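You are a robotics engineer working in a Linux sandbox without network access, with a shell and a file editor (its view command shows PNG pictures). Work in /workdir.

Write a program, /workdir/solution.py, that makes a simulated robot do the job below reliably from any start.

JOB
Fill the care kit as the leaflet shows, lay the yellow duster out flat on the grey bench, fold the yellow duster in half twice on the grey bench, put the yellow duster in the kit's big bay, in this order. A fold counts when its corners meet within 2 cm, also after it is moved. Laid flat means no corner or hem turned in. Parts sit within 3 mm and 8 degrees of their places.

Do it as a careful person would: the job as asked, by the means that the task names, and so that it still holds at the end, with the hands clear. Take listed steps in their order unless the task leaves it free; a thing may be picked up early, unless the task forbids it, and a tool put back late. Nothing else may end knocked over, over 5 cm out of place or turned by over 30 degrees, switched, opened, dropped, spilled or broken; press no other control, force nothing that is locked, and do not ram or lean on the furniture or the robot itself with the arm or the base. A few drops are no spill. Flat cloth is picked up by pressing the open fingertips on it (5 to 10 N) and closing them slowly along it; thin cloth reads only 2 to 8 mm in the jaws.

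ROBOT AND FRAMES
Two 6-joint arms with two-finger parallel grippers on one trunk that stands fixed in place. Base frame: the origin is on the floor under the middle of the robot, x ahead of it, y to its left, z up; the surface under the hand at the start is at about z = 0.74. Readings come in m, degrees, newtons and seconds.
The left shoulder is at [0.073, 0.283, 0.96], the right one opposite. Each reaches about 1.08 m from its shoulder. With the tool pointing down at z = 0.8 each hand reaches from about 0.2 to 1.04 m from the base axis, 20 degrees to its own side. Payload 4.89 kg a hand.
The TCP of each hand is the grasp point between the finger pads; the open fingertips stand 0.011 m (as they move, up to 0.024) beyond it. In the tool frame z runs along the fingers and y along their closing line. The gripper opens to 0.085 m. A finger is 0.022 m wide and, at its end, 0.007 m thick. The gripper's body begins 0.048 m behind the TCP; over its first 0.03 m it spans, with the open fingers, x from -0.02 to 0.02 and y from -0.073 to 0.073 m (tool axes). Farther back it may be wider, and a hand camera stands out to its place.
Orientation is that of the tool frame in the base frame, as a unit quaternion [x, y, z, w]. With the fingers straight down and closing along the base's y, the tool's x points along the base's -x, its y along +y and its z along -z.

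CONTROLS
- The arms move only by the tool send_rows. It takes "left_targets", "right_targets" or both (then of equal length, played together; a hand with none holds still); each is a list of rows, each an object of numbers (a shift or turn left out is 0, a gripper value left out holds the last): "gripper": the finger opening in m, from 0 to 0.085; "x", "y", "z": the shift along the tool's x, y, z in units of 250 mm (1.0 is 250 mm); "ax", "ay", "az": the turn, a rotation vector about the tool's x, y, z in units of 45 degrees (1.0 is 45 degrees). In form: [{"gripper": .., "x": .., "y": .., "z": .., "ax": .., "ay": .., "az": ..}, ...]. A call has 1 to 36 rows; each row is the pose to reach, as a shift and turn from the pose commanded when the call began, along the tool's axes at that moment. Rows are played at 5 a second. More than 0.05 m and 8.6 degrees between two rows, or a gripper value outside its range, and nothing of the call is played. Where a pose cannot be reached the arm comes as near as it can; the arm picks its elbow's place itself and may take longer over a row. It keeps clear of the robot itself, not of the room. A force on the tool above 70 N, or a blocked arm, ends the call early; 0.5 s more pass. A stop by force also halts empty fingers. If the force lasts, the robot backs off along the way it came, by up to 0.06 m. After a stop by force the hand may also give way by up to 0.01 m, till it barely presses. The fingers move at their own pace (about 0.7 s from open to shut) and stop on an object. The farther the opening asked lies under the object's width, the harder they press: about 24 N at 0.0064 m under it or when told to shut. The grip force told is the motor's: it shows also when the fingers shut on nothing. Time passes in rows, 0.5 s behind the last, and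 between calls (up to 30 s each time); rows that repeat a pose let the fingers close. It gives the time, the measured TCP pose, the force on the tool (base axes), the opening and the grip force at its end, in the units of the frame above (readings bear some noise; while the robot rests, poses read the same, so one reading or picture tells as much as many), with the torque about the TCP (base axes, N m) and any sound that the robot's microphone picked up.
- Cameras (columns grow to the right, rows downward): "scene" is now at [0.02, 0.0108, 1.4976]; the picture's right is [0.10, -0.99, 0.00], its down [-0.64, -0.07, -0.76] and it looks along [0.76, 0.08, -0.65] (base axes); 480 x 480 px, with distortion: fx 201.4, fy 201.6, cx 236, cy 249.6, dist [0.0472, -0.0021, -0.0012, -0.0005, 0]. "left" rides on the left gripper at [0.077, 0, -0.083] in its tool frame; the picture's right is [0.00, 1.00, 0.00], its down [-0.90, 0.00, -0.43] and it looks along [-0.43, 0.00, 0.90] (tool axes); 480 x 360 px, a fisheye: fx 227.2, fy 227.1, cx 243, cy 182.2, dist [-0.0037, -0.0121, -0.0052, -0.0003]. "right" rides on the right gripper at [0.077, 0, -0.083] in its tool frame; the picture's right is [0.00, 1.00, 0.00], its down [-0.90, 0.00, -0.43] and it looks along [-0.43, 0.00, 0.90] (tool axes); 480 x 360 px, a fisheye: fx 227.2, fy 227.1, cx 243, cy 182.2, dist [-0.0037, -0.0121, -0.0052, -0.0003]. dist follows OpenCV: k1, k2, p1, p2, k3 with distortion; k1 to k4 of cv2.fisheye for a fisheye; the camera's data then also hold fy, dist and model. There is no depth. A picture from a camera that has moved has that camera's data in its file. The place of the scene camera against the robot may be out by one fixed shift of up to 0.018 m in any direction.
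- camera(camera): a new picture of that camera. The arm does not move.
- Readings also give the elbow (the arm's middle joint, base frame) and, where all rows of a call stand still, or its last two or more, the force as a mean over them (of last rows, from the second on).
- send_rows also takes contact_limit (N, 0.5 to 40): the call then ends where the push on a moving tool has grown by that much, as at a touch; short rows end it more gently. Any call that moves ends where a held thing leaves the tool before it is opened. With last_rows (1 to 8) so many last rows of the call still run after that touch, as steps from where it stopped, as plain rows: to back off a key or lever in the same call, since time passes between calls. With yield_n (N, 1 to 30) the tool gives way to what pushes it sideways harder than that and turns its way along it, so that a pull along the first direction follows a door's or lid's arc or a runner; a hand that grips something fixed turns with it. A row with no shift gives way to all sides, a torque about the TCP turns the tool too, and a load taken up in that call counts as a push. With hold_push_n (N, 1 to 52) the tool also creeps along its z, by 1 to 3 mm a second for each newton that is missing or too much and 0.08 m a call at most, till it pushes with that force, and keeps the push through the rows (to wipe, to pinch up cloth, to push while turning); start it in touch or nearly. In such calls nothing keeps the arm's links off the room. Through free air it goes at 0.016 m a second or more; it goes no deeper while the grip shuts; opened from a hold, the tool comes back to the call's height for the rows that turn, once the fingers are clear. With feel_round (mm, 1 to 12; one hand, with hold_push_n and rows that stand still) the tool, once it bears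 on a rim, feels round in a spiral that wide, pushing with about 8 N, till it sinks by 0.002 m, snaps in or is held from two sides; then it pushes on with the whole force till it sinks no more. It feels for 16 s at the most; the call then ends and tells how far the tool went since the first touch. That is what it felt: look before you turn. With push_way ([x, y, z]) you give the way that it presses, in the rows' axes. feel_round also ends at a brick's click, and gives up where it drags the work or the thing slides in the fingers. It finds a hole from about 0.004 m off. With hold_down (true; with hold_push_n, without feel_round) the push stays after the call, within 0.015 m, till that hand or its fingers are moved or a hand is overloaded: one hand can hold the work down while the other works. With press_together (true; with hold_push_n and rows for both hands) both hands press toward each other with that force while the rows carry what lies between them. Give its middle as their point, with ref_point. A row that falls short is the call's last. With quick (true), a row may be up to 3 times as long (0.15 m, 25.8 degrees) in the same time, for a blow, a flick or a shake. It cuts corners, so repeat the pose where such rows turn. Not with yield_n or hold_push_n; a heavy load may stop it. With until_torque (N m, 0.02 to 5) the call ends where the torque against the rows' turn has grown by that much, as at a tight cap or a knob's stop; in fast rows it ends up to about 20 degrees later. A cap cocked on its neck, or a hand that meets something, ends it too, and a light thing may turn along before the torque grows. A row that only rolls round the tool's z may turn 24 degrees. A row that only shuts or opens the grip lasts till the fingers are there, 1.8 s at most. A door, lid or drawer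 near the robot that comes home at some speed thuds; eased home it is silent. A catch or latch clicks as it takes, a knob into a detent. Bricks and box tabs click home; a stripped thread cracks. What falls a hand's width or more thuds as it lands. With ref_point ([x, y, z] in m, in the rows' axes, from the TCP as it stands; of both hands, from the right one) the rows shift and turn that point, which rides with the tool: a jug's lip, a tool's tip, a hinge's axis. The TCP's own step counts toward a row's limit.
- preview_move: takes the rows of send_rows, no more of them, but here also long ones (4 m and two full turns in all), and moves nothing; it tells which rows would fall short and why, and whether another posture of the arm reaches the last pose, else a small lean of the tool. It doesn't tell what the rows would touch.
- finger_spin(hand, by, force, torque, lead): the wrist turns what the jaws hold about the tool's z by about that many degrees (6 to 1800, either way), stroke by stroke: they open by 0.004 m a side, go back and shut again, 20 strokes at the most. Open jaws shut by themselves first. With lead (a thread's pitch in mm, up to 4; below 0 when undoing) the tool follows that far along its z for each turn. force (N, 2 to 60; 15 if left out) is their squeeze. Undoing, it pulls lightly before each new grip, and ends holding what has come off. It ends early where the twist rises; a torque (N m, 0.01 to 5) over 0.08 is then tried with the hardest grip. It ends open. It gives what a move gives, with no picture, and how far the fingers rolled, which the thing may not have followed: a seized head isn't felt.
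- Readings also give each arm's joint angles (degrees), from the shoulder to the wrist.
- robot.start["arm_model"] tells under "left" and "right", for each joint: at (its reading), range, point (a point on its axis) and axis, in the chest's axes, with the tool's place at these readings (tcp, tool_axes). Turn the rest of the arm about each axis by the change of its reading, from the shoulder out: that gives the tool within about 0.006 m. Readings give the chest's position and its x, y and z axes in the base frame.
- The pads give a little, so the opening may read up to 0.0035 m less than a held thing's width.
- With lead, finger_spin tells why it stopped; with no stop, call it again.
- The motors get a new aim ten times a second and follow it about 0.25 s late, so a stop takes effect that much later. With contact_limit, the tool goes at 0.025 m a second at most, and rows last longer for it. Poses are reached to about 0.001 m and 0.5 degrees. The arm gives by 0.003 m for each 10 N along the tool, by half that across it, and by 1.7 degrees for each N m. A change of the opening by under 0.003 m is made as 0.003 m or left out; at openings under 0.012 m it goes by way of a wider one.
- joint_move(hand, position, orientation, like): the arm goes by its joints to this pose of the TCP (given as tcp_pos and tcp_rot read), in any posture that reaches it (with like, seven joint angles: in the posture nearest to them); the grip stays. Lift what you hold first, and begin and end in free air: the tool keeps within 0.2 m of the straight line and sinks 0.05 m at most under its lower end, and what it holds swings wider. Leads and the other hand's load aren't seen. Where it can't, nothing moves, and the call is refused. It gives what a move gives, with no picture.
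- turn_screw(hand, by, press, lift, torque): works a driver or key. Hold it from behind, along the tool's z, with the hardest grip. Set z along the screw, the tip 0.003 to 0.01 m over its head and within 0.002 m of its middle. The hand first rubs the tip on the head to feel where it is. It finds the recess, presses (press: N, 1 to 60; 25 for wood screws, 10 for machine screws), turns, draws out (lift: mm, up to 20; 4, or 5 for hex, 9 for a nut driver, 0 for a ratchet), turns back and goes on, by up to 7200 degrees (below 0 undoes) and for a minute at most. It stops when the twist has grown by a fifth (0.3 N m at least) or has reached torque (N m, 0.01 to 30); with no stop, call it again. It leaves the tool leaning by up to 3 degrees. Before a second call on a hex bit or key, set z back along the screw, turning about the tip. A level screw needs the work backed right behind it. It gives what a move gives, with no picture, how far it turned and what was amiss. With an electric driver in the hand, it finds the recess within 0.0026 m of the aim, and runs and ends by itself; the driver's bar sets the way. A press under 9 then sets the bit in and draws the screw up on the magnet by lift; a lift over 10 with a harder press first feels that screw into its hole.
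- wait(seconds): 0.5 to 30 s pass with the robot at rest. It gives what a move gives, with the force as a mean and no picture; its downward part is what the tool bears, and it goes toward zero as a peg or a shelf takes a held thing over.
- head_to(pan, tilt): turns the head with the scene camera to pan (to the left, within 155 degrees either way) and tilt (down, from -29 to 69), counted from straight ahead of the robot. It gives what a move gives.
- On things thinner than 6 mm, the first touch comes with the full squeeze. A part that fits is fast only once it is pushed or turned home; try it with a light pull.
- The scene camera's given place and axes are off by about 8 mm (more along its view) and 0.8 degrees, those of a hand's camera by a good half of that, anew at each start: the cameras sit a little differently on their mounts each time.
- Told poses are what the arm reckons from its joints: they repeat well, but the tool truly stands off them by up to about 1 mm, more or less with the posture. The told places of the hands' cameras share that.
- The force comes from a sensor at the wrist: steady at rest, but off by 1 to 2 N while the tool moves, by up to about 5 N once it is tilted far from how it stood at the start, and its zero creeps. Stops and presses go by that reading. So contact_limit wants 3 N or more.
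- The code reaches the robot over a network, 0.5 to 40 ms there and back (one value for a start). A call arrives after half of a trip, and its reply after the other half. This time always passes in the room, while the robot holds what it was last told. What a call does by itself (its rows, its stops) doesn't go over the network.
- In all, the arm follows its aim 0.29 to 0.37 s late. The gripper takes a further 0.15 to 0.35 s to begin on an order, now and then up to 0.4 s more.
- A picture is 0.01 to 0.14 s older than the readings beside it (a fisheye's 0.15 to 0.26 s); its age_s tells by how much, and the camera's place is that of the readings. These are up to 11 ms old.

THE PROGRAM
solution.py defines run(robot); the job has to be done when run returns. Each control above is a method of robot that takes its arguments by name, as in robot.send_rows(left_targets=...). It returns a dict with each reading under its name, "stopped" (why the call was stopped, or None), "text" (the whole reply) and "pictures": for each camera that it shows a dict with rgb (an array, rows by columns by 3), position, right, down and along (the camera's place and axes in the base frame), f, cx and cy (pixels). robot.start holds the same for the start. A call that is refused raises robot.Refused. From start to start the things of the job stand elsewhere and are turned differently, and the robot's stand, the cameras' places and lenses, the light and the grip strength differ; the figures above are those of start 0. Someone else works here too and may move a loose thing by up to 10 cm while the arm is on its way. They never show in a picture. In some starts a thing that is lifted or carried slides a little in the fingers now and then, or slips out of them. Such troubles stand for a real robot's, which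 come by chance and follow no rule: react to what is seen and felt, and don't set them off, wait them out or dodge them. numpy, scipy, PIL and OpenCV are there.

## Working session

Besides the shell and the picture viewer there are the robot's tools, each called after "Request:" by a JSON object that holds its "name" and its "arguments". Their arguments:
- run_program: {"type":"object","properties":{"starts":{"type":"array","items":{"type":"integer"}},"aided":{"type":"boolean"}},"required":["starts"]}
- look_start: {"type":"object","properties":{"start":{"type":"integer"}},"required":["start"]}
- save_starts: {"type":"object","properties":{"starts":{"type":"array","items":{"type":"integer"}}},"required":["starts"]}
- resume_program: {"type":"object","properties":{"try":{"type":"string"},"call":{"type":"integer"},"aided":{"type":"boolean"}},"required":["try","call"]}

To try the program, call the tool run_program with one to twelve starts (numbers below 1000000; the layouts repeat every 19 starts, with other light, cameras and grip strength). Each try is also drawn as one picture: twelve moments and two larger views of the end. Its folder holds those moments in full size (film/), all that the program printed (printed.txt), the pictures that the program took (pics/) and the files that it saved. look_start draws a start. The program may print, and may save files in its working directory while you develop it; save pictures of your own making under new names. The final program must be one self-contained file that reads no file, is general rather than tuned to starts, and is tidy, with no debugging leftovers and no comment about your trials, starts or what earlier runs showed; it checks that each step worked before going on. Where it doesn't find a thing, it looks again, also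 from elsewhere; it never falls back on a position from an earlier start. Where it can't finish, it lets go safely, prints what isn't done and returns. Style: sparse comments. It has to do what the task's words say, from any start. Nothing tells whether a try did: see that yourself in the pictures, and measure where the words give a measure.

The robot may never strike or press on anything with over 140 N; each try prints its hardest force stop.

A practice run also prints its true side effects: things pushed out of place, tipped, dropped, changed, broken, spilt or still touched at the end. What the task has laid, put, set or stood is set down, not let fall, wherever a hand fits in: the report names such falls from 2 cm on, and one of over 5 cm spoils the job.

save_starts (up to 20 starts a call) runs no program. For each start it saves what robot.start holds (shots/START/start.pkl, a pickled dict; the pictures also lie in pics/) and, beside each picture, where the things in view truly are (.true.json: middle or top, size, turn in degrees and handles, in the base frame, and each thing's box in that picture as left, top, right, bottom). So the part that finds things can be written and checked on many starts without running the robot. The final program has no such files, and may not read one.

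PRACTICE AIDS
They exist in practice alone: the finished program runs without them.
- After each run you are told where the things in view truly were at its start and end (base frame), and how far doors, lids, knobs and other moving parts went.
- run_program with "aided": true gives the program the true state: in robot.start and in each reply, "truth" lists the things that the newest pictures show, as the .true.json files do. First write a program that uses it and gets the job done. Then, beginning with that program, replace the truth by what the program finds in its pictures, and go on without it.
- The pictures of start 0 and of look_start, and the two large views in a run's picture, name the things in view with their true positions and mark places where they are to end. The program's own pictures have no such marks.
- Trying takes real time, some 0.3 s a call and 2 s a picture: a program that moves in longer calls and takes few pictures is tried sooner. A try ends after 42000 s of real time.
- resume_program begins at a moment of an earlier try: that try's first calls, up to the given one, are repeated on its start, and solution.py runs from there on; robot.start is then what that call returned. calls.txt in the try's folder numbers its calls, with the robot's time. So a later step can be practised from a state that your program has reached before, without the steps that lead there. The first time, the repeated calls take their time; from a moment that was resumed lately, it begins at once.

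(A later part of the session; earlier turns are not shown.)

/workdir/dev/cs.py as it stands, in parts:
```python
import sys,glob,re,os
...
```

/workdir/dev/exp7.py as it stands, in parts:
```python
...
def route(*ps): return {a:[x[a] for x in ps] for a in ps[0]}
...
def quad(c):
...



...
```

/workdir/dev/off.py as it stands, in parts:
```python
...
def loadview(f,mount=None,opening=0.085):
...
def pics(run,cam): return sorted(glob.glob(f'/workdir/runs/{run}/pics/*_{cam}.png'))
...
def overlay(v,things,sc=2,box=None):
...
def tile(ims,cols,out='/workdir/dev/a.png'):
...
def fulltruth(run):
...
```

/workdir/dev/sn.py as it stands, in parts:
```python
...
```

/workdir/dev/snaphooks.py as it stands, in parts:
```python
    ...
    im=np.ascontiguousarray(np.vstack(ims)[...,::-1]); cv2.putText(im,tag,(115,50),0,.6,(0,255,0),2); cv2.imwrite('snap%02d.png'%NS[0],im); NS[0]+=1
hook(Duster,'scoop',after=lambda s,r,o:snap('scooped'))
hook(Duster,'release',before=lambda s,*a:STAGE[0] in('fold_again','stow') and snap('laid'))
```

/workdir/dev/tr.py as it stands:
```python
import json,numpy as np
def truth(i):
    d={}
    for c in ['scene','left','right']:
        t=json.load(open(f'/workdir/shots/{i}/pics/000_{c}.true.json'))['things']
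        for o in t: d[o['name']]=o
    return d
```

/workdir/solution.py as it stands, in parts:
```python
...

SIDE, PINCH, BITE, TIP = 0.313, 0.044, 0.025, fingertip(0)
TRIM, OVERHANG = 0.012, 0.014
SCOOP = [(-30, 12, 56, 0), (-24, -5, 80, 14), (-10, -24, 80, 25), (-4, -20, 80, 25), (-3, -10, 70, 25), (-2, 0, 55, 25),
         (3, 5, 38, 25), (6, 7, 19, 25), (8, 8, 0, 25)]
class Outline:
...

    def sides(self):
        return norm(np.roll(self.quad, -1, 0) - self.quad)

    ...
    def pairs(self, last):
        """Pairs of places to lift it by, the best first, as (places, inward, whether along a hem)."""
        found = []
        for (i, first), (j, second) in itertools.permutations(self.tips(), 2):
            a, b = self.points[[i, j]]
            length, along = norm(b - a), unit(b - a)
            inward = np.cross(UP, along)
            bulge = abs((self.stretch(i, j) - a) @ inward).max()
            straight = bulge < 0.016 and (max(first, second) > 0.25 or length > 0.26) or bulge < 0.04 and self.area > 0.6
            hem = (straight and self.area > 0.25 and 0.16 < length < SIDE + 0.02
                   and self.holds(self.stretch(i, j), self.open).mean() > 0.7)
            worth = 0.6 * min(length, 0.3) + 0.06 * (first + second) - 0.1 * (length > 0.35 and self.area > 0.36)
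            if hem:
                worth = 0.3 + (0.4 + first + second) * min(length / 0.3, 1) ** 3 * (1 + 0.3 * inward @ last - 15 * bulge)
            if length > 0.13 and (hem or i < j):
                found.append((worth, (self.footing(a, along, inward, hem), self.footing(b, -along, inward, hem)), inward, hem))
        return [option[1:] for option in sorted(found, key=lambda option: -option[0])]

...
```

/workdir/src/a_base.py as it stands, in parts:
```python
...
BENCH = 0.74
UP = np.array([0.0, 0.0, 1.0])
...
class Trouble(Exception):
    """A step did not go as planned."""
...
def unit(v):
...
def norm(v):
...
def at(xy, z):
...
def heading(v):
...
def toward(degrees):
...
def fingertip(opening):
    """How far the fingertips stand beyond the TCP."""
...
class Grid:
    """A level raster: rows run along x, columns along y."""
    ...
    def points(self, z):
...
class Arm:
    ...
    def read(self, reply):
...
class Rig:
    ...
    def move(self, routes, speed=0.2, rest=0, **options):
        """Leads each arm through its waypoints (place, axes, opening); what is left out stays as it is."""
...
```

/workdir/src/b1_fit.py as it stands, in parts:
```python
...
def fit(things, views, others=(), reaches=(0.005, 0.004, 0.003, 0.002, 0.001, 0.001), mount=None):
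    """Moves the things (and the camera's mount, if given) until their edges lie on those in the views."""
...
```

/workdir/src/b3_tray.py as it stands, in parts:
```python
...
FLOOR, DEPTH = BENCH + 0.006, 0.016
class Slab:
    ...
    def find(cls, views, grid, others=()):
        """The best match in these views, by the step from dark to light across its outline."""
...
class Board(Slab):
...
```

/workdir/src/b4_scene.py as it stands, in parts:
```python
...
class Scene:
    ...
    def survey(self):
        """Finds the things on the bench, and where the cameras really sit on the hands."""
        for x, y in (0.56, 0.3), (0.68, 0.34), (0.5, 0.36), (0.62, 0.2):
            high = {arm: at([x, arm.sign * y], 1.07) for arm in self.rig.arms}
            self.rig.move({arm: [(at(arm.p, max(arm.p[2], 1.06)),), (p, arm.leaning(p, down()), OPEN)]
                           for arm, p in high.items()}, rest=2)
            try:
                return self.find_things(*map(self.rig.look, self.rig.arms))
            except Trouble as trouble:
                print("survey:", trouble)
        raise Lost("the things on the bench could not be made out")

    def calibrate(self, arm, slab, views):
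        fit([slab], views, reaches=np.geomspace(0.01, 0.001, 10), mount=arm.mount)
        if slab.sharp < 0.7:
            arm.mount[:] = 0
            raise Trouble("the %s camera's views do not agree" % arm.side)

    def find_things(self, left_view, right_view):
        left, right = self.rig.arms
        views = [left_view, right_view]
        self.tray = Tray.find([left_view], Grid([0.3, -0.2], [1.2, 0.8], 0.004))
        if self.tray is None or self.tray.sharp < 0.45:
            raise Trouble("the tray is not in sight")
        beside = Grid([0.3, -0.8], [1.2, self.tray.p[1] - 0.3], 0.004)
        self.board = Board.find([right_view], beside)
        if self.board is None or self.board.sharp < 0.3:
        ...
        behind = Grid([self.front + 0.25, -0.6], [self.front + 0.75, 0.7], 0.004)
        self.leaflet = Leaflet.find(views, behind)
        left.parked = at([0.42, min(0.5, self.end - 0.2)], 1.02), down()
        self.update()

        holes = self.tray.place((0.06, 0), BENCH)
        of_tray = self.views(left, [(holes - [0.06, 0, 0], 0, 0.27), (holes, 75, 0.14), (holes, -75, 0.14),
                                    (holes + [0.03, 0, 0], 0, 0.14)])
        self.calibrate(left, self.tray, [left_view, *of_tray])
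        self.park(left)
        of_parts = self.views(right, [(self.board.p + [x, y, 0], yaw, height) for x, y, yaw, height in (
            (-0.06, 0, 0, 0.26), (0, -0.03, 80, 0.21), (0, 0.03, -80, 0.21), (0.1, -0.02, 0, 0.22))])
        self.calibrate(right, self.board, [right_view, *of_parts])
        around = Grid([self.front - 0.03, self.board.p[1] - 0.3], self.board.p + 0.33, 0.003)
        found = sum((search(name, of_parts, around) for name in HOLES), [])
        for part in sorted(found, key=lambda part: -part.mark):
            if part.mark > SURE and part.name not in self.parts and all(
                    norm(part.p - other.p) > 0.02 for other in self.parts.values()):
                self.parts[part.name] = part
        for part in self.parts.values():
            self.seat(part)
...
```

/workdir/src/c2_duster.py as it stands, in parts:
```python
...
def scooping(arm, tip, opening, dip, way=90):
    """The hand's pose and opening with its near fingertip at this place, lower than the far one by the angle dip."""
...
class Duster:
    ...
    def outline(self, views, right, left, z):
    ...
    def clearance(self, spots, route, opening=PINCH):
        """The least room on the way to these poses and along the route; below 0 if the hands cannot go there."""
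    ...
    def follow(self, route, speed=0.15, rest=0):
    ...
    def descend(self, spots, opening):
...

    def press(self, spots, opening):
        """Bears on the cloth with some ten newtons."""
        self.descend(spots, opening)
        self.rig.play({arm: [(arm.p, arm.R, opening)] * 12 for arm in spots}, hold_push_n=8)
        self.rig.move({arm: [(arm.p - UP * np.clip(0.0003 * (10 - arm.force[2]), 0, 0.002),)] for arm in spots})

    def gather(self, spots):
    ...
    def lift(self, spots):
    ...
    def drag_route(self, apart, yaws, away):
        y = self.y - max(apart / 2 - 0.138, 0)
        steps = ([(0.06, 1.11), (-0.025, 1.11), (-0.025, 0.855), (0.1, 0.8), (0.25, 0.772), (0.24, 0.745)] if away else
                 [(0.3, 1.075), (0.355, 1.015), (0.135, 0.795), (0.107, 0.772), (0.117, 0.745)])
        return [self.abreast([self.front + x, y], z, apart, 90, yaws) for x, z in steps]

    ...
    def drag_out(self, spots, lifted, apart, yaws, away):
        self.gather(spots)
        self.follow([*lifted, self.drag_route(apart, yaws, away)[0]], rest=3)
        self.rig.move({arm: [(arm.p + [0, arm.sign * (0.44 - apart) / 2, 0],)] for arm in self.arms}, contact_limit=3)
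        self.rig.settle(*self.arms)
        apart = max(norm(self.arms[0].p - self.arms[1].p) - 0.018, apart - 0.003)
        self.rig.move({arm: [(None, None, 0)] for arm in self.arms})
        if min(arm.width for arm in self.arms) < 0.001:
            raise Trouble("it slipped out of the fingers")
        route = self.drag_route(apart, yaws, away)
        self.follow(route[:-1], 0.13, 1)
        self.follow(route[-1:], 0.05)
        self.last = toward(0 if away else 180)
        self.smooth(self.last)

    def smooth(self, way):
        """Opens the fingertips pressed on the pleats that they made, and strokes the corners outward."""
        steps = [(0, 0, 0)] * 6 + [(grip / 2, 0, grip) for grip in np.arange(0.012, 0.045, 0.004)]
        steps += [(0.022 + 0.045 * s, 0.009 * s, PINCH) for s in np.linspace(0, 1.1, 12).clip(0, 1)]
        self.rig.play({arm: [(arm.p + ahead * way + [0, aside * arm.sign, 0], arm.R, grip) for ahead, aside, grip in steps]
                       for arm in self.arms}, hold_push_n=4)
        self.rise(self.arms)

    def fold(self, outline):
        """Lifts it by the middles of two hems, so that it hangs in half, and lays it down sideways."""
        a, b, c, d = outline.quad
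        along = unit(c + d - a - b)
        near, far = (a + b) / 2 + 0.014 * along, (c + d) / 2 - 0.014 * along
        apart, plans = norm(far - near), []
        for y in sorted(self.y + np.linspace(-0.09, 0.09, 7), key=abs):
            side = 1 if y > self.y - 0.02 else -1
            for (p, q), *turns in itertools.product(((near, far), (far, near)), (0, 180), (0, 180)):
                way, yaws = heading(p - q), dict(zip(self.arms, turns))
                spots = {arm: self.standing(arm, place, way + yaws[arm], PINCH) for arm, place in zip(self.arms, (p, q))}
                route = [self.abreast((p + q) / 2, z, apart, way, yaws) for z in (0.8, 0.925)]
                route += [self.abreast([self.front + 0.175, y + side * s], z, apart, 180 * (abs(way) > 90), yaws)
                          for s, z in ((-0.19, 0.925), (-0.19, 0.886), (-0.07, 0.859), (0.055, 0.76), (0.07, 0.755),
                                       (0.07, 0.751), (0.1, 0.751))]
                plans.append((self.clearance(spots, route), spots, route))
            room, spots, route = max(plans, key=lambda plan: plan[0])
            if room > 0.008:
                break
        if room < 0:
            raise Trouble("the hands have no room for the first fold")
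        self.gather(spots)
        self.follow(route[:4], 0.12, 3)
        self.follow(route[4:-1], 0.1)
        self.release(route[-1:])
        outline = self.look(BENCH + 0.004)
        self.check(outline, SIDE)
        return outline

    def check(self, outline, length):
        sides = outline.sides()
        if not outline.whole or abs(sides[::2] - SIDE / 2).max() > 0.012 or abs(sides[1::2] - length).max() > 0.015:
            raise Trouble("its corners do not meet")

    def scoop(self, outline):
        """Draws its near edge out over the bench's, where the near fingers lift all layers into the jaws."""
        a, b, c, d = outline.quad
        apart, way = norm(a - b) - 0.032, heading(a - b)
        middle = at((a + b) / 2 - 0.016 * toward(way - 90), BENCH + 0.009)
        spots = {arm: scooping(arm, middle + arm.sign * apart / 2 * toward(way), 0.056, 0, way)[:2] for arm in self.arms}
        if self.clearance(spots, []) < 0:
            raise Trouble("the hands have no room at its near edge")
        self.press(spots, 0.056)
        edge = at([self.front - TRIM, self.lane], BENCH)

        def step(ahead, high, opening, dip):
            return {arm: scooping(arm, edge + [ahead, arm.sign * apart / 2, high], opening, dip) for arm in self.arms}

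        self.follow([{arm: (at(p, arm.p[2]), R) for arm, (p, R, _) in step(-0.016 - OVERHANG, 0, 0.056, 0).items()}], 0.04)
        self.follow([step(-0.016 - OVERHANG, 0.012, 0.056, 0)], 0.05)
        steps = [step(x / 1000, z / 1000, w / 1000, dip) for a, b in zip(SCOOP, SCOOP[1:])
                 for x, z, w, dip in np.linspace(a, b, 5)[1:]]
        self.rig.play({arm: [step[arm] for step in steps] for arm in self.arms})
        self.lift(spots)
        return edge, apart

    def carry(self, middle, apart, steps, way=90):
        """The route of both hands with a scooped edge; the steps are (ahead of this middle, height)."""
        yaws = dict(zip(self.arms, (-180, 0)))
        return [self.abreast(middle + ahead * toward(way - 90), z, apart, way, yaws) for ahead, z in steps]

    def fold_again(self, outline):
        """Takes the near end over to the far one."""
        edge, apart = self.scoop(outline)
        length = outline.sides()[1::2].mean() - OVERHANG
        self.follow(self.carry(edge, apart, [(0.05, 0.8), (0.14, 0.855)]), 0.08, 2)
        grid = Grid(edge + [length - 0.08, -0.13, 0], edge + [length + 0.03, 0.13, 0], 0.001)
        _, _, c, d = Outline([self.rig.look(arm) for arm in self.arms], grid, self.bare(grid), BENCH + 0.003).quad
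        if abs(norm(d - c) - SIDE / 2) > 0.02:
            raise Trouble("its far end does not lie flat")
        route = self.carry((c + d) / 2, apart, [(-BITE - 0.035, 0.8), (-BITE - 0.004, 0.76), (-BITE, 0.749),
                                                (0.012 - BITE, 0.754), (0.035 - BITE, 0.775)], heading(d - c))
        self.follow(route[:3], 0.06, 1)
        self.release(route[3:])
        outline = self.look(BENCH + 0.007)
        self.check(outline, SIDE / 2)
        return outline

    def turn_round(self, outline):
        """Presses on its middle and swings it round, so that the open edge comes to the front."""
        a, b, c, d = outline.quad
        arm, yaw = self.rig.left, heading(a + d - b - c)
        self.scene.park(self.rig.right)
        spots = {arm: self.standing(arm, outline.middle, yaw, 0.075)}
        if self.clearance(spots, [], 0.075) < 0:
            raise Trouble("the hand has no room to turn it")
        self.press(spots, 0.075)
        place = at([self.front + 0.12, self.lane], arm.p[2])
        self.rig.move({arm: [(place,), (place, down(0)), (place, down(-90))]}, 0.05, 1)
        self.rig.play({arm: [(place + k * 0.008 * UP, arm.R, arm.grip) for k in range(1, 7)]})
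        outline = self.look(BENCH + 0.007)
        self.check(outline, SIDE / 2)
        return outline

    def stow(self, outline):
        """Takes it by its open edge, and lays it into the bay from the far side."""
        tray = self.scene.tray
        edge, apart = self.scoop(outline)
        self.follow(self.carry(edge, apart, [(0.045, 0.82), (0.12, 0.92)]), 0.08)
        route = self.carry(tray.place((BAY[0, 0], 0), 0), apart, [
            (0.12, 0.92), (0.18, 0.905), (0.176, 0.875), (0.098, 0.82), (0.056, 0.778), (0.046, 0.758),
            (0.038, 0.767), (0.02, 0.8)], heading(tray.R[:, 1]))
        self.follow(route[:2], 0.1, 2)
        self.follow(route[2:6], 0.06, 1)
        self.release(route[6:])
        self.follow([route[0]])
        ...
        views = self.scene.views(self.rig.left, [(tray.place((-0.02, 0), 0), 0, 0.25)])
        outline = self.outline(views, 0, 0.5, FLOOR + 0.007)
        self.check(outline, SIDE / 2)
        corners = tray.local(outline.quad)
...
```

```bash
cd /workdir/dev && python3 fs.py 053; python3 cs.py 053; python3 sn.py 053
```

```text
2
   flat sides [314, 317, 319, 320] flaw [3.7, 6.7] true [312, 310, 315, 317, 447, 440] top 0.747
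   fold       [9.4, 25.8] sides [155, 317, 156, 325] flaw [5, 7] [[4, -8, -3, 744], [9, -24, -3, 754]] 
      FAILED the fingers did not get hold of it
   flat sides [312, 310, 317, 317] flaw [6.9, 6.0] true [309, 310, 310, 308, 446, 429] top 0.751
   fold       [10.5, 17.4] sides [153, 319, 157, 323] flaw [7, 9] [[-17, 3, -2, 743], [3, 10, 1, 741]] 
   fold_again 22.3 sides [162, 160, 161, 160] flaw [4, 7] [[0, 0, 14], [-8, -9, 10], [4, 8, 2], [4, -1, 1]] 
   turn_round 23.1 sides [162, 161, 158, 160] flaw [4, 6] [[-1, 0, 14], [8, 9, 10], [-4, -9, 2], [-5, 0, 1]] 
   stow       23.9 sides [160, 157, 157, 158] flaw [2, 4] [[1, 0, 21], [10, 8, 18], [-5, -7, 7], [-4, 0, 7]] 
3
   flat sides [316, 309, 313, 313] flaw [4.2, 6.1] true [306, 315, 305, 315, 439, 439] top 0.75
   fold       [7.3, 12.1] sides [156, 312, 154, 320] flaw [6, 10] [[-5, -11, 0, 741], [-4, -6, -1, 742]] 
   fold_again 16.6 sides [164, 157, 165, 157] flaw [3, 5] [[-9, -5, 6], [1, 1, 1], [3, 6, 3], [4, -1, 4]] 
   turn_round 15.9 sides [165, 157, 160, 158] flaw [5, 8] [[8, 5, 6], [0, -2, 1], [-2, -7, 3], [-4, 2, 5]] 
   stow       192.0 sides [156, 155, 161, 155] flaw [4, 6] [[101, 99, 20], [-33, -33, 7], [-36, -35, 9], [-33, -32, 12]] 
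5
   flat sides [313, 319, 321, 317] flaw [3.4, 4.3] true [313, 317, 316, 312, 447, 443] top 0.747
   fold       [4.6, 6.6] sides [158, 320, 159, 319] flaw [3, 5] [[-2, -4, -1, 742], [-2, -6, -2, 743]] 
   fold_again 9.5 sides [166, 161, 168, 158] flaw [4, 7] [[-1, -3, 6], [-1, 0, 1], [0, 6, 3], [2, -2, 4]] 
   turn_round 10.4 sides [170, 159, 164, 161] flaw [4, 7] [[0, 4, 6], [1, 0, 1], [0, -6, 3], [-3, 2, 4]] 
      CHECK FAILS its corners do not meet
   stow       8.1 sides [160, 155, 158, 156] flaw [2, 4] [[3, 1, 13], [0, 0, 7], [-2, -4, 9], [-2, 2, 10]] 
6
   flat sides [308, 318, 325, 319] flaw [6.4, 5.1] true [314, 318, 311, 312, 448, 440] top 0.755
   fold       [7.7, 8.7] sides [148, 320, 160, 322] flaw [3, 4] [[-7, 5, -1, 747], [-3, 7, -1, 742]] 
   fold_again 17.5 sides [164, 156, 163, 159] flaw [5, 8] [[-8, -1, 9], [4, 9, 1], [0, -6, 1], [5, -3, 6]] 
   turn_round 19.1 sides [161, 160, 163, 157] flaw [5, 7] [[10, 2, 8], [-4, -9, 1], [1, 6, 1], [-5, 3, 6]] 
   stow       18.4 sides [157, 157, 178, 157] flaw [8, 10] [[10, 3, 12], [-2, -10, 7], [-3, 4, 7], [-3, 3, 13]] 
      CHECK FAILS its corners do not meet
7
   flat sides [321, 318, 318, 317] flaw [4.9, 6.6] true [313, 319, 314, 308, 445, 442] top 0.747
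   fold       [8.1, 8.5] sides [155, 318, 160, 322] flaw [3, 5] [[-1, -8, 1, 741], [3, -8, 0, 741]] 
   fold_again 9.4 sides [165, 162, 167, 162] flaw [5, 7] [[-3, -4, 2], [3, -2, 3], [1, 4, 5], [-2, 3, 1]] 
   turn_round 8.2 sides [164, 162, 165, 163] flaw [5, 8] [[3, 4, 2], [-3, 3, 3], [0, -3, 5], [2, -3, 1]] 
   stow       5.8 sides [160, 154, 160, 160] flaw [2, 4] [[1, 2, 9], [-2, 1, 9], [1, -3, 12], [2, -2, 7]] 
12
   flat sides [318, 315, 310, 310] flaw [5.5, 6.8] true [313, 313, 311, 310, 448, 434] top 0.748
   fold       [7.3, 9.4] sides [158, 320, 153, 320] flaw [8, 11] [[-7, -6, -2, 743], [-6, -4, -1, 742]] 
   fold_again 25.4 sides [162, 162, 166, 159] flaw [4, 7] [[-4, -8, 22], [-6, 2, 1], [0, 6, 3], [10, -1, 2]] 
   turn_round 22.9 sides [167, 158, 160, 163] flaw [5, 7] [[1, 8, 21], [6, -2, 1], [1, -6, 3], [-9, 1, 2]] 
   stow       17.5 sides [159, 160, 157, 156] flaw [5, 8] [[-4, 6, 19], [6, -2, 7], [4, -6, 9], [-6, 2, 9]] 
15
   flat sides [321, 317, 316, 315] flaw [4.3, 6.6] true [314, 309, 315, 319, 446, 443] top 0.75
   fold       [8.1, 8.9] sides [160, 316, 156, 319] flaw [4, 4] [[-4, -8, 0, 741], [-1, -7, -4, 754]] 
   fold_again 17.1 sides [166, 160, 165, 158] flaw [5, 7] [[-2, -4, 14], [-4, -2, 6], [-5, 6, 8], [10, -2, 6]] 
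   turn_round 17.3 sides [166, 158, 165, 158] flaw [7, 8] [[0, 3, 10], [4, 1, 5], [6, -6, 7], [-10, 0, 4]] 
   stow       15.4 sides [160, 164, 158, 156] flaw [5, 7] [[0, 3, 15], [5, -1, 11], [4, -5, 13], [-9, 3, 11]] 
16
   flat sides [312, 317, 320, 320] flaw [3.0, 4.1] true [314, 318, 314, 314, 447, 444] top 0.747
   fold       [4.1, 8.1] sides [157, 321, 158, 319] flaw [3, 6] [[-3, -2, 2, 741], [-4, -7, 0, 741]] 
   fold_again 8.0 sides [165, 161, 162, 157] flaw [5, 9] [[5, -2, 2], [-3, -2, 2], [-1, 2, 1], [0, 1, 5]] 
   turn_round 8.1 sides [162, 158, 164, 161] flaw [4, 6] [[-5, 1, 2], [3, 2, 2], [1, -2, 1], [0, -1, 5]] 
   stow       9.3 sides [155, 160, 159, 159] flaw [4, 5] [[-3, 1, 10], [0, 0, 8], [-1, -4, 7], [5, 1, 12]] 
17
19
   flat sides [322, 315, 309, 318] flaw [3.0, 4.9] true [314, 310, 315, 318, 440, 448] top 0.751
   fold       [6.4, 10.5] sides [158, 316, 154, 320] flaw [4, 6] [[1, -10, -3, 744], [0, -5, -4, 745]] 
   fold_again 15.2 sides [162, 160, 163, 160] flaw [4, 7] [[2, -8, 6], [-3, 1, 1], [-3, 6, 3], [4, 1, 2]] 
   turn_round 15.8 sides [164, 162, 161, 160] flaw [6, 8] [[-3, 9, 5], [3, -1, 1], [4, -5, 3], [-5, -1, 1]] 
   stow       14.8 sides [156, 160, 158, 155] flaw [3, 5] [[-2, 6, 15], [1, -2, 7], [3, -7, 10], [-3, 1, 9]] 
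25
   flat sides [312, 318, 320, 316] flaw [4.6, 7.5] true [312, 303, 313, 315, 445, 434] top 0.751
   fold       [8.8, 9.5] sides [156, 321, 158, 321] flaw [4, 7] [[5, 8, -1, 742], [3, 8, -2, 749]] 
   fold_again 18.5 sides [164, 163, 164, 159] flaw [7, 10] [[1, 1, 1], [-9, 2, 6], [9, 0, 2], [0, -3, 2]] 
   turn_round 17.5 sides [164, 158, 165, 164] flaw [6, 10] [[0, -1, 1], [9, -1, 6], [-8, -1, 2], [1, 3, 2]] 
   stow       18.8 sides [154, 159, 160, 166] flaw [3, 4] [[1, -1, 7], [8, 0, 17], [-9, 0, 9], [-1, 2, 9]] 
36
   flat sides [316, 318, 319, 318] flaw [4.4, 7.2] true [313, 316, 313, 311, 446, 441] top 0.748
   fold       [6.6, 9.1] sides [152, 320, 159, 320] flaw [4, 7] [[-3, 5, -3, 744], [-1, 9, -1, 742]] 
   fold_again 15.6 sides [165, 160, 168, 161] flaw [7, 11] [[-2, 5, 7], [-2, 0, 1], [-4, -9, 4], [7, 2, 4]] 
   turn_round 14.2 sides [168, 161, 165, 163] flaw [7, 10] [[3, -5, 6], [1, -2, 1], [3, 8, 3], [-6, -3, 3]] 
   stow       11.0 sides [161, 158, 160, 162] flaw [4, 6] [[3, -4, 13], [1, 0, 7], [1, 6, 9], [-4, -3, 11]] 
2 .2 A <the fingers did not get hold of it> .21 A .47 A .72 A .97 T .92 A .88 T .93 A .88 T .98 A .98 A .98 A .98 .5(fold) !s 3051r] FAILED the fingers did not get hold of it .5w A .98 .5(fold) .32(fold_again)w .26(fold_again) .27(turn_round) .27(stow) ![308 826s 3896r] ALL DONE
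3 .19 A .38 A .57 T .96 A .99 .52(fold) .31(fold_again)w .27(fold_again) .26(turn_round) .27(stow) ![152 380s 2063r] ALL DONE
5 .2 A .66 T .9 A 1.0 .52(fold) .32(fold_again)w .27(fold_again) .27(turn_round) .27(stow) ![137 345s 1724r] ALL DONE
6 .21 A <the fingers did not get hold of it> .25 A .5 A .89 T .97 T .87 T .89w T .97 T .98 A 1.0 .5(fold) .3(fold_again)w .25(fold_again) .27(turn_round) .27(stow) ![222 568s 2867r] ALL DONE
7 .23w A <stopped in row 18 (left hand): the> .42 T .61 A .95 T 1.0 .52(fold) .3(fold_again)w .26(fold_again) .27(turn_round) .26(stow) ![154 391s 2012r] ALL DONE
12 .2 A .66 T .79 T .98 .51(fold) .31(fold_again)w .27(fold_again) .27(turn_round) .26(stow) ![137 339s 1703r] ALL DONE
15 .2 A .57 T .95w A .98 T .98 .52(fold) .29(fold_again)w .27(fold_again) .27(turn_round) .26(stow) ![152 373s 1958r] ALL DONE
16 .19 A .62w T .86 A .92 T .86 A .98 .53(fold) .29(fold_again)w .25(fold_again) .26(turn_round) .26(stow) ![167 420s 2061r] ALL DONE
17 !ost: the things on the bench could not be made out
19 .2 A .47 A .46w A .58w T .99 .52(fold) .31(fold_again)w .27(fold_again) .27(turn_round) .26(stow) ![152 398s 2180r] ALL DONE
25 .21 A .56 T .72 A .99 T .97 A 1.0 T .98 A 1.0 .51(fold) .32(fold_again)w .27(fold_again) .27(turn_round) .27(stow) ![197 506s 2504r] ALL DONE
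36 .21 A .47 T .96 A .95 A 1.0 .5(fold) .31(fold_again)w .26(fold_again) .27(turn_round) .27(stow) ![152 380s 1977r] ALL DONE
2
   scooped  L [28, 32] [[-8, 7, 16], [-1, -2, 5], [289, 12, -16], [290, 4, -16]]
   laid     L [28, 32] [[0, 7, 19], [1, -1, 5], [28, 15, -7], [29, 6, -10]]
   scooped  R [40, 52] [[-9, 1, 24], [-3, -8, 11], [-9, 9, 19], [-9, 0, 16]]
   laid     R [40, 52] [[2, 1, 25], [1, -9, 11], [-1, 9, 21], [-2, 0, 18]]
3
   scooped  L [23, 28] [[-7, -1, 14], [290, -7, -16], [292, -1, -14], [-6, 8, 15]]
   laid     L [23, 28] [[-1, 0, 15], [18, 12, -9], [20, 17, -7], [1, 9, 15]]
   scooped  R [40, 32] [[6, 11, -4], [-8, 6, 16], [-10, 10, 21], [-10, 1, 25]]
   laid     R [40, 32] [[102, -122, 3], [-1, 8, 18], [-1, 13, 22], [0, 3, 27]]
5
   scooped  L [32, 28] [[-9, 4, 18], [289, 14, -17], [289, 20, -15], [-9, 6, 21]]
   laid     L [40, 28] [[-1, 4, 21], [25, 10, -9], [26, 16, -7], [1, 6, 23]]
   scooped  R [40, 44] [[-12, -1, 27], [-10, 4, 17], [-11, 8, 22], [-13, 0, 27]]
   laid     R [40, 40] [[0, 0, 29], [-2, 4, 20], [-1, 9, 24], [-1, 1, 29]]
6
   scooped  R [27, 23] [[-8, 8, 19], [290, 10, -16], [283, 25, -16], [-7, 14, 19]]
   laid     R [27, 23] [[0, 8, 21], [37, 1, -10], [33, 16, -8], [1, 14, 21]]
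   scooped  L [41, 41] [[-6, 7, 17], [-8, -5, 15], [-9, 10, 18], [-12, 7, 26]]
   laid     L [41, 41] [[1, 8, 17], [-1, -4, 17], [-1, 11, 20], [0, 8, 28]]
7
   scooped  R [32, 27] [[286, 13, -17], [-9, 12, 21], [-9, 5, 19], [289, 6, -17]]
   laid     R [32, 32] [[25, 16, -8], [0, 12, 23], [-1, 5, 22], [26, 9, -9]]
   scooped  L [41, 41] [[-8, 10, 15], [-10, 8, 23], [-9, 3, 23], [-7, 6, 11]]
   laid     L [41, 41] [[-1, 11, 17], [0, 9, 25], [1, 4, 24], [-1, 6, 13]]
12
   scooped  L [33, 28] [[-3, 1, 3], [277, 6, -16], [282, 11, -15], [-13, 0, 27]]
   laid     L [28, 28] [[0, 1, 4], [20, 10, -9], [26, 14, -7], [0, 0, 30]]
   scooped  R [40, 40] [[-11, -2, 27], [-4, 8, 7], [-6, 12, 14], [-12, 3, 27]]
   laid     R [40, 40] [[-4, -1, 27], [-2, 10, 5], [-3, 15, 11], [-6, 2, 27]]
15
   scooped  L [23, 23] [[-9, 4, 17], [285, 3, -10], [284, 11, -8], [-13, 6, 28]]
   laid     L [27, 23] [[-1, 4, 21], [28, 6, -5], [26, 14, -4], [0, 6, 31]]
   scooped  R [47, 39] [[-9, 5, 20], [-6, 8, 8], [-6, 14, 10], [-14, 6, 26]]
   laid     R [47, 43] [[1, 5, 20], [-1, 7, 8], [-1, 13, 10], [-1, 3, 28]]
16
   scooped  R [23, 28] [[-10, 13, 21], [284, 18, -16], [290, 11, -16], [-9, 11, 18]]
   laid     R [23, 28] [[0, 13, 23], [23, 14, -5], [26, 10, -10], [-1, 10, 20]]
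   scooped  L [49, 46] [[-11, 13, 24], [-7, 13, 13], [-8, 9, 14], [-9, 11, 22]]
   laid     L [53, 46] [[0, 13, 26], [-1, 13, 15], [-2, 9, 16], [2, 11, 23]]
17
19
   scooped  L [28, 32] [[-8, -2, 17], [289, -7, -16], [289, -1, -12], [-8, 8, 19]]
   laid     L [28, 35] [[-1, -1, 19], [22, 8, -10], [19, 13, -1], [0, 9, 20]]
   scooped  R [41, 41] [[-10, -1, 26], [-7, 7, 13], [-6, 12, 14], [-12, 6, 26]]
   laid     R [41, 43] [[-2, 0, 26], [-3, 9, 13], [-2, 14, 12], [-3, 5, 24]]
25
   scooped  R [32, 23] [[291, 8, -16], [-8, 3, 16], [-9, 10, 21], [285, 15, -15]]
   laid     R [36, 27] [[23, 10, -10], [-1, 2, 19], [0, 10, 23], [21, 13, -5]]
   scooped  L [41, 47] [[-3, 11, 2], [-2, 12, 7], [-8, 12, 17], [-4, 14, 6]]
   laid     L [41, 53] [[-1, 10, 4], [1, 11, 7], [0, 11, 20], [0, 14, 8]]
36
   scooped  R [23, 23] [[-8, 3, 17], [289, 14, -16], [286, 24, -13], [-11, 4, 25]]
   laid     R [28, 28] [[-1, 2, 20], [26, 9, -10], [24, 18, -2], [0, 3, 26]]
   scooped  L [41, 41] [[-8, 2, 20], [-6, 4, 12], [-7, 13, 13], [-10, 4, 24]]
   laid     L [41, 41] [[1, 2, 21], [-2, 3, 14], [-1, 13, 15], [0, 4, 26]]
```

```bash
cd /workdir/dev && cat off.py; ls; cat ../runs/053_start17/calls.txt | head -30; cat ../runs/053_start17/pics/018_right.json
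```

```text
import pickle,glob,sys,types,json,numpy as np
sys.path.insert(0,'/workdir/dev')
np.set_printoptions(precision=4,suppress=True,linewidth=200)
exec('\n'.join(open(f).read() for f in sorted(glob.glob('/workdir/src/*.py'))))
def fake(i):
    r=types.SimpleNamespace(start=pickle.load(open(f'/workdir/shots/{i}/start.pkl','rb'))); return Rig(r)
def loadview(f,mount=None,opening=0.085):
    from PIL import Image
    f=f.replace('.png',''); p=json.load(open(f+'.json')); p['rgb']=np.array(Image.open(f+'.png').convert('RGB'))
    C=np.array([p['right'],p['down'],p['along']]).T; T=np.array([[0,1,0],[-.9026,0,-.4304],[-.4304,0,.9026]]).T
    R=C@T.T; return View(p,(np.array(p['position'])-R@[.077,0,-.083],R,opening),np.zeros(6) if mount is None else mount)
from tr import truth
N=['cream filler stick','orange filler stick','brown filler stick','black filler stick','round wax brush','green wax tin','red wax tin','oil bottle']
def pics(run,cam): return sorted(glob.glob(f'/workdir/runs/{run}/pics/*_{cam}.png'))
def runs(prefix): return sorted((d.split('/')[-1] for d in glob.glob(f'/workdir/runs/{prefix}_*')),key=lambda s:int(s.split('start')[1]))
def lay(run): return int(run.split('start')[1])%19
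def truepart(run,k):
    t=truth(lay(run))[N[k]]; ax=UP
    if t['tilt']>80: ax=toward(180 if lay(run)==12 else 0)
    return Part(list(SHAPES)[k],t['centre'],ax)
def overlay(v,things,sc=2,box=None):
    im=cv2.resize(v.rgb,None,fx=sc,fy=sc,interpolation=cv2.INTER_CUBIC)
    for t in things:
        p=t.edges(v.p)[0]
        for o in things: p=p[~o.hides(p,v.p)]
        for u in v.project(p): cv2.circle(im,tuple((((u+.5)*sc-.5)*8).astype(int).tolist()),4,(0,255,255),-1,shift=3)
    if box is not None:
        u=((v.project(box[0])+.5)*sc).astype(int); h=box[1]; im=np.pad(im,((h,h),(h,h),(0,0)))[max(u[1],0):max(u[1],0)+2*h,max(u[0],0):max(u[0],0)+2*h]; im=cv2.resize(im,(2*h,2*h)) if im.size else np.zeros((2*h,2*h,3),np.uint8)
    return im[::-1,::-1]
def tile(ims,cols,out='/workdir/dev/a.png'):
    ims=list(ims)+[np.zeros_like(ims[0])]*(-len(ims)%cols)
    cv2.imwrite(out,np.vstack([np.hstack(ims[i:i+cols]) for i in range(0,len(ims),cols)])[...,::-1])
_truth=truth
def fulltruth(run):
    T=_truth(lay(run))
    for n,c,t in pickle.load(open(f'/workdir/runs/{run}/truthlog.pkl','rb')):
        for o in t or []: T.setdefault(o['name'],o)
    return T
__pycache__
a.png
b.png
c2_plough_version.py
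c_old.py
clothlog.py
col.pkl
cplan.py
cplan2.py
crop.py
cs.py
cz.py
dbg.py
ds.py
exp1.py
exp10.py
exp11.py
exp12.py
exp13.py
exp14.py
exp15.py
exp16.py
exp17.py
exp18.py
exp19.py
exp2.py
exp20.py
exp21.py
exp22.py
exp23.py
exp3.py
exp4.py
exp5.py
exp6.py
exp7.py
exp8.py
exp9.py
expc.py
fit023.pkl
fs.py
ins.py
kitlog.py
ks.py
lc.py
lib0.py
lick.py
looks.py
mk.sh
moved.py
nextpar.py
nth.sh
off.py
par.py
pic.py
plan.py
queue.txt
resumed.py
sheet.py
shovel.py
sn.py
snaphooks.py
t.py
t1.txt
t2.py
t3.py
t4.py
t5.py
t6.py
tr.py
1 2.5 s send_rows
2 2.5 s camera
3 2.6 s camera
4 7.3 s send_rows
5 7.3 s camera
6 11.3 s send_rows
7 11.3 s camera
8 16.6 s send_rows
9 16.6 s camera
10 20.2 s send_rows
11 20.2 s camera
12 21.5 s send_rows
13 24.8 s send_rows
14 27.4 s send_rows
15 27.4 s camera
16 31.1 s send_rows
17 31.1 s camera
18 36.9 s send_rows
19 36.9 s camera
20 40.4 s send_rows
21 40.4 s camera
22 43.7 s send_rows
23 43.7 s camera
24 43.7 s camera
25 48.2 s send_rows
26 48.2 s camera
27 52.1 s send_rows
28 52.1 s camera
29 57.5 s send_rows
30 57.5 s camera
{"position": [0.5344, -0.4245, 1.0836], "right": [0.0001, 1.0, -0.0007], "down": [0.9023, 0.0002, 0.4311], "along": [0.4311, -0.0006, -0.9023], "f": 227.2, "cx": 243.0, "cy": 182.2, "fy": 227.1, "dist": [-0.0037, -0.0121, -0.0052, -0.0003], "model": "fisheye", "age_s": 0.236}
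```

```bash
cd /workdir/dev && cat > t7.py <<'E'
from off import *
run='053_start17'
R=pics(run,'right'); print([r.split('/')[-1] for r in R])
m=np.zeros(6)
V=[loadview(f,m) for f in R[1:6]]
b=Board.find([V[0]],Grid([.3,-.8],[1.2,-.07],.004)); print(b.p,heading(b.R[:,0]),b.sharp)
fit([b],V,reaches=np.geomspace(.01,.001,10),mount=m); print(b.p,heading(b.R[:,0]),b.sharp,m)
for v in V:
    c=Board(b.p,heading(b.R[:,0])); fit([c],[v],reaches=(.001,)); print(c.sharp,c.seen)
tile([overlay(v,[b],1) for v in V],3)
print({k:(v['centre'],v.get('turn')) for k,v in fulltruth(run).items() if 'board' in k})
E
python3 t7.py
```

```text
['000_right.png', '003_right.png', '018_right.png', '021_right.png', '024_right.png', '026_right.png', '030_right.png', '045_right.png', '048_right.png', '051_right.png', '053_right.png', '057_right.png', '072_right.png', '075_right.png', '077_right.png', '080_right.png', '083_right.png', '098_right.png', '100_right.png', '103_right.png', '105_right.png']
[ 0.6715 -0.4244  0.748 ] -2.705088552510361 0.5020666
[ 0.6771 -0.4158  0.748 ] -2.6964192704684433 0.705494 [ 0.0051  0.0015  0.0076 -0.0041  0.0063  0.0034]
0.69618464 103
0.635288 118
0.6956768 103
0.7092644 113
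0.65496075 82Traceback (most recent call last):
  File "/workdir/dev/t7.py", line 11, in <module>
    print({k:(v['centre'],v.get('turn')) for k,v in fulltruth(run).items() if 'board' in k})
                                                    ~~~~~~~~~^^^^^
  File "/workdir/dev/off.py", line 36, in fulltruth
    for n,c,t in pickle.load(open(f'/workdir/runs/{run}/truthlog.pkl','rb')):
        ^^^^^
ValueError: too many values to unpack (expected 3)
```

View /workdir/dev/a.png

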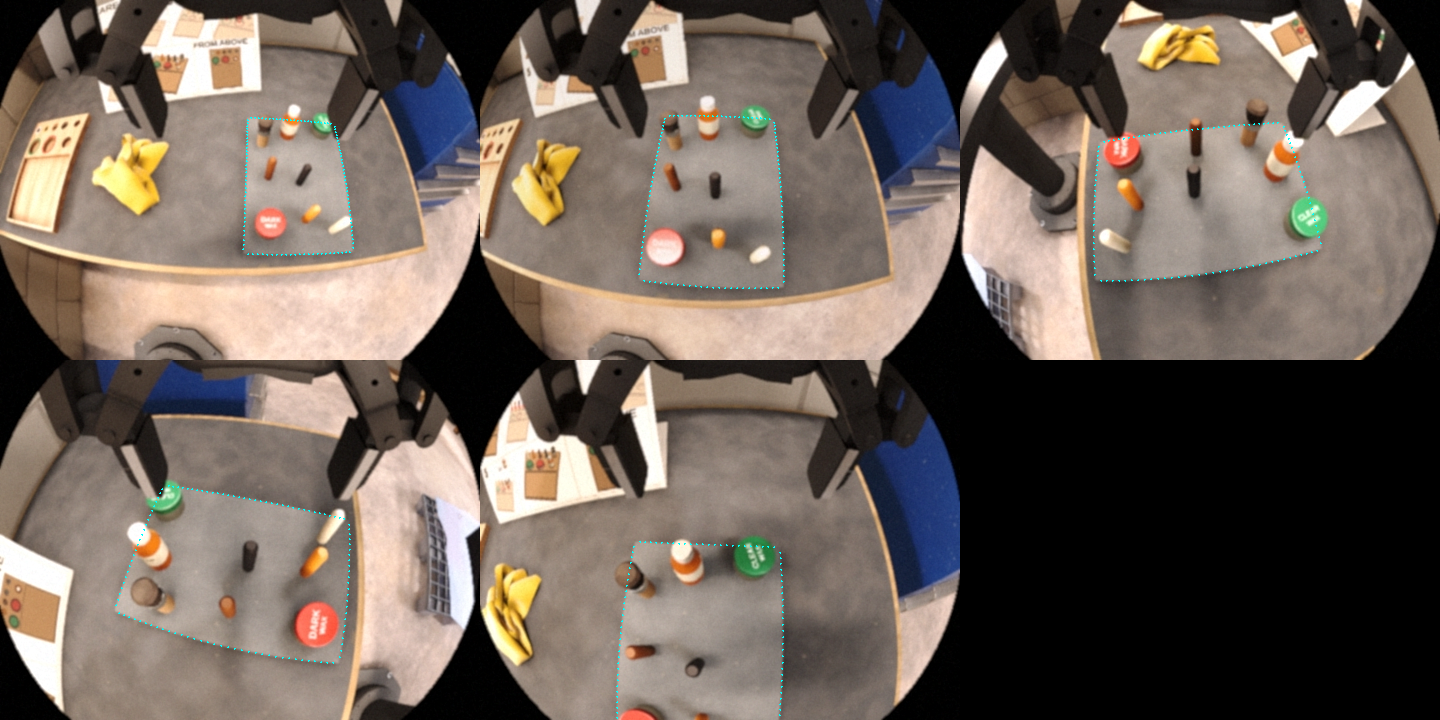

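```bash
cd /workdir && cp -r src /workdir/dev/src_053 && python3 - <<'E'
import re
def sub(f,a,b,n=1):
    s=open(f).read(); assert s.count(a)>=1,(f,a); open(f,'w').write(s.replace(a,b) if n==0 else s.replace(a,b,n))
f='src/b4_scene.py'
sub(f,"for x, y in (0.56, 0.3), (0.68, 0.34), (0.5, 0.36), (0.62, 0.2):","for x, y, demand in (0.56, 0.3, 0.62), (0.68, 0.34, 0.55), (0.5, 0.36, 0.48), (0.62, 0.2, 0.4):")
sub(f,"return self.find_things(*map(self.rig.look, self.rig.arms))","return self.find_things(*map(self.rig.look, self.rig.arms), demand)")
sub(f,"def calibrate(self, arm, slab, views):","def calibrate(self, arm, slab, views, demand):")
sub(f,"if slab.sharp < 0.7:","if slab.sharp < demand:")
sub(f,"def find_things(self, left_view, right_view):","def find_things(self, left_view, right_view, demand):")
sub(f,"[left_view, *of_tray])","[left_view, *of_tray], demand + 0.08)")
sub(f,"[right_view, *of_parts])","[right_view, *of_parts], demand)")

f='src/c1_outline.py'
sub(f,"SIDE, PINCH, BITE, TIP = 0.313, 0.044, 0.025, fingertip(0)\nTRIM, OVERHANG = 0.012, 0.014","SIDE, LAYER, PINCH, BITE, TIP = 0.313, 0.0008, 0.044, 0.027, fingertip(0)\nTRIM, OVERHANG = 0.012, 0.018")
sub(f,"(-24, -5, 80, 14), (-10, -24, 80, 25), (-4, -20, 80, 25), (-3, -10, 70, 25)","(-26, -5, 80, 14), (-12, -24, 80, 25), (-8, -22, 80, 25), (-5, -11, 70, 25)")
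sub(f,"""    def sides(self):
""","""    def corners(self):
        \"\"\"The quadrangle's corners, each moved to where the edges run that are close to it.\"\"\"
        corners = []
        for k, corner in enumerate(self.quad):
            ways = unit(self.quad[[(k + 1) % 4, k - 1]] - corner)
            normals = np.cross(UP, ways)
            along, aside = ways @ (self.points - corner).T, normals @ (self.points - corner).T
            close = (along > 0.01) & (along < 0.035) & (abs(aside) < np.minimum(along, 0.025))
            shifts = (aside * close).sum(1) / np.maximum(close.sum(1), 1)
            corners.append(corner + np.linalg.lstsq(normals, shifts, rcond=None)[0])
        return np.array(corners)

    def sides(self):
""")
sub(f,"""            if hem:
                worth = 0.3 + (0.4 + first + second) * min(length / 0.3, 1) ** 3 * (1 + 0.3 * inward @ last - 15 * bulge)
""","""            if hem:
                handy = 0.3 * inward @ last if self.area < 0.8 else -0.4 * max(inward[0], 0)
                worth = 0.3 + (0.4 + first + second) * min(length / 0.3, 1) ** 3 * (1 + handy - 15 * bulge)
""")

f='src/c2_duster.py'
sub(f,"(0.1, 0.8), (0.25, 0.772), (0.24, 0.745)] if away else\n                 [(0.3, 1.075), (0.355, 1.015), (0.135, 0.795), (0.107, 0.772), (0.117, 0.745)])",
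      "(0.1, 0.8), (0.28, 0.772), (0.27, 0.745)] if away else\n                 [(0.3, 1.075), (0.355, 1.035), (0.3, 0.985), (0.11, 0.8), (0.075, 0.772), (0.085, 0.745)])")
sub(f,"        self.follow(route[:-1], 0.13, 1)\n","        self.follow(route[:2], 0.13, 4)\n        self.follow(route[2:-1], 0.13, 1)\n")
sub(f,"(0.022 + 0.045 * s, 0.009 * s, PINCH) for s in np.linspace(0, 1.1, 12).clip(0, 1)]","(0.022 + 0.015 * s, 0.006 * s, PINCH) for s in np.linspace(0, 1.2, 7).clip(0, 1)]")
sub(f,"""        a, b, c, d = outline.quad
        along = unit(c + d - a - b)
        near, far = (a + b) / 2 + 0.014 * along, (c + d) / 2 - 0.014 * along
        apart, plans = norm(far - near), []
        for y in sorted(self.y + np.linspace(-0.09, 0.09, 7), key=abs):
            side = 1 if y > self.y - 0.02 else -1
            for (p, q), *turns in itertools.product(((near, far), (far, near)), (0, 180), (0, 180)):
""","""        a, b, c, d = outline.corners()
        near, far = (outline.points[np.argmin(norm(outline.points - middle))] for middle in ((a + b) / 2, (c + d) / 2))
        along = unit(far - near)
        ends = np.array([near + 0.014 * along, far - 0.014 * along])
        apart, plans = norm(far - near) - 0.028, []
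        for y in sorted(self.y + np.linspace(-0.09, 0.09, 7), key=abs):
            side = 1 if y > self.y - 0.02 else -1
            places = ends - 0.0035 * side * np.cross(UP, along)
            for (p, q), *turns in itertools.product((places, places[::-1]), (0, 180), (0, 180)):
""")
sub(f,"""    def check(self, outline, length):
        sides = outline.sides()
        if not outline.whole or abs(sides[::2] - SIDE / 2).max() > 0.012 or abs(sides[1::2] - length).max() > 0.015:
""","""    def check(self, outline, length, tolerance=0.014):
        if not outline.whole or abs(outline.sides() - 0.004 - [SIDE / 2, length] * 2).max() > tolerance:
""")
s=open(f).read()
i=s.index("    def scoop(self, outline):"); j=s.index("    def carry(")
s=s[:i]+'''    def scoop(self, outline, layers):
        """Draws its near edge out over the bench's, where the near fingers lift all layers into the jaws."""
        a, b, c, d = outline.corners()
        apart, way = norm(a - b) - 0.032, heading(a - b)
        middle = at((a + b) / 2 - 0.016 * toward(way - 90), BENCH + 0.009)
        spots = {arm: scooping(arm, middle + arm.sign * apart / 2 * toward(way), 0.056, 0, way)[:2] for arm in self.arms}
        if self.clearance(spots, []) < 0:
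            raise Trouble("the hands have no room at its near edge")
        self.descend(spots, 0.056)
        edge = at([self.front - TRIM, self.lane], BENCH)

        def step(ahead, high, opening, dip):
            return {arm: scooping(arm, edge + [ahead, arm.sign * apart / 2, high], opening, dip) for arm in self.arms}

        def play(table):
            steps = [step(x / 1000, z / 1000, w / 1000, dip) for a, b in zip(table, table[1:])
                     for x, z, w, dip in np.linspace(a, b, 5)[1:]]
            self.rig.play({arm: [step[arm] for step in steps] for arm in self.arms})

        for overhang in OVERHANG + np.array([0, 0.005, 0.01]):
            self.press(self.arms, 0.056)
            self.follow([{arm: (at(p, arm.p[2]), R) for arm, (p, R, _) in step(-0.016 - overhang, 0, 0.056, 0).items()}], 0.04)
            self.follow([step(-0.016 - overhang, 0.012, 0.056, 0)], 0.05)
            play(SCOOP)
            self.rig.move({arm: [(None, None, 0)] for arm in self.arms})
            if self.holds(layers):
                self.lift(spots)
                return edge, apart, overhang
            play(SCOOP[:-5:-1] + [(-0.016 * 1000 - overhang * 1000, 14, 56, 0)])
            self.follow([step(-0.016 - overhang, 0.009, 0.056, 0)], 0.05)
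        raise Trouble("the fingers do not get all its layers")

    def holds(self, layers):
        return min(arm.width for arm in self.arms) > (layers + 0.5) * LAYER

'''+s[j:]
s=s.replace('''    def press(self, spots, opening):
        """Bears on the cloth with some ten newtons."""
        self.descend(spots, opening)
        self.rig.play({arm: [(arm.p, arm.R, opening)] * 12 for arm in spots}, hold_push_n=8)
        self.rig.move({arm: [(arm.p - UP * np.clip(0.0003 * (10 - arm.force[2]), 0, 0.002),)] for arm in spots})
''','''    def press(self, arms, opening):
        """Bears on the cloth with some ten newtons."""
        self.rig.play({arm: [(arm.p, arm.R, opening)] * 12 for arm in arms}, hold_push_n=8)
        self.rig.move({arm: [(arm.p - UP * np.clip(0.0003 * (10 - arm.force[2]), 0, 0.002),)] for arm in arms})
''')
s=s.replace("        self.press(spots, 0.075)\n","        self.descend(spots, 0.075)\n        self.press([arm], 0.075)\n")
s=s.replace("""        edge, apart = self.scoop(outline)
        length = outline.sides()[1::2].mean() - OVERHANG
""","""        edge, apart, overhang = self.scoop(outline, 2)
        length = outline.sides()[1::2].mean() - overhang
""")
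s=s.replace("BENCH + 0.003).quad\n","BENCH + 0.003).corners()\n")
s=s.replace("        edge, apart = self.scoop(outline)\n","        edge, apart, overhang = self.scoop(outline, 4)\n")
s=s.replace("""        outline = self.outline(views, 0, 0.5, FLOOR + 0.007)
        self.check(outline, SIDE / 2)""","""        outline = self.outline(views, 0, 0.5, FLOOR + 0.007)
        self.check(outline, SIDE / 2, 0.028)""")
open(f,'w').write(s)
E
cat dev/sn.py dev/cz.py; sed -i 's/after=lambda s,r,o:snap/after=lambda s,r,*o:snap/' dev/snaphooks.py
```

```text
import sys,glob,re,numpy as np
for d in sorted(glob.glob(f'/workdir/runs/{sys.argv[1]}_start*'),key=lambda d:int(d.split('start')[1])):
    if sys.argv[2:] and d.split('start')[1] not in sys.argv[2:]: continue
    print(d.split('start')[1]); L=open(d+'/log.txt').read().split('\n')
    for i,l in enumerate(L):
        m=re.search(r'SNAP (\S+) (\[\[.*?\]\]) \(.*?\) (\[.*?\]) (\[\[.*\]\])',l)
        if m:
            C,w,H=(np.array(eval(x)) for x in m.groups()[1:]); k=np.argmin(abs(H[:,1]-C[:,1].mean())); sg=1-2*k
            print('   %-8s'%m[1],'LR'[k],(w*1e4).astype(int).tolist(),((C-H[k])*[1,sg,1]).tolist())
import sys,pickle,numpy as np,cv2
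exec(open('/workdir/solution.py').read().split('import sys; sys.path')[0])
# cz.py run stage start... : rectified close crops round the true corners
def mk(v):
    w=View.__new__(View); w.rgb,w.p,w.R,w.focal,w.middle,w.k,w.hand=v; return w
ims=[]
for s in sys.argv[3:]:
    R=[r for r in pickle.load(open(f'/workdir/runs/{sys.argv[1]}_start{s}/looks.pkl','rb')) if r['stage']==sys.argv[2]][-1]
    C=np.array(R['true'][0]); c=np.median(C,0) if sys.argv[2]!='fold' else C[np.argmax(C[:,0])]
    row=[]
    for v in (R['views']*2)[:2]:
        w=mk(v); uv=w.project(c).astype(int); im=cv2.getRectSubPix(w.rgb,(50,50),tuple(map(float,uv))); im=cv2.resize(im,None,fx=5,fy=5,interpolation=cv2.INTER_CUBIC)
        for q in C: cv2.circle(im,tuple(((w.project(q)-uv+25)*5).astype(int).tolist()),2,(255,0,255),-1)
        cv2.putText(im,s,(5,15),0,.5,(0,255,0),1); row.append(im)
    ims.append(np.vstack(row))
cv2.imwrite('/workdir/dev/a.png',np.hstack(ims)[...,::-1])
```

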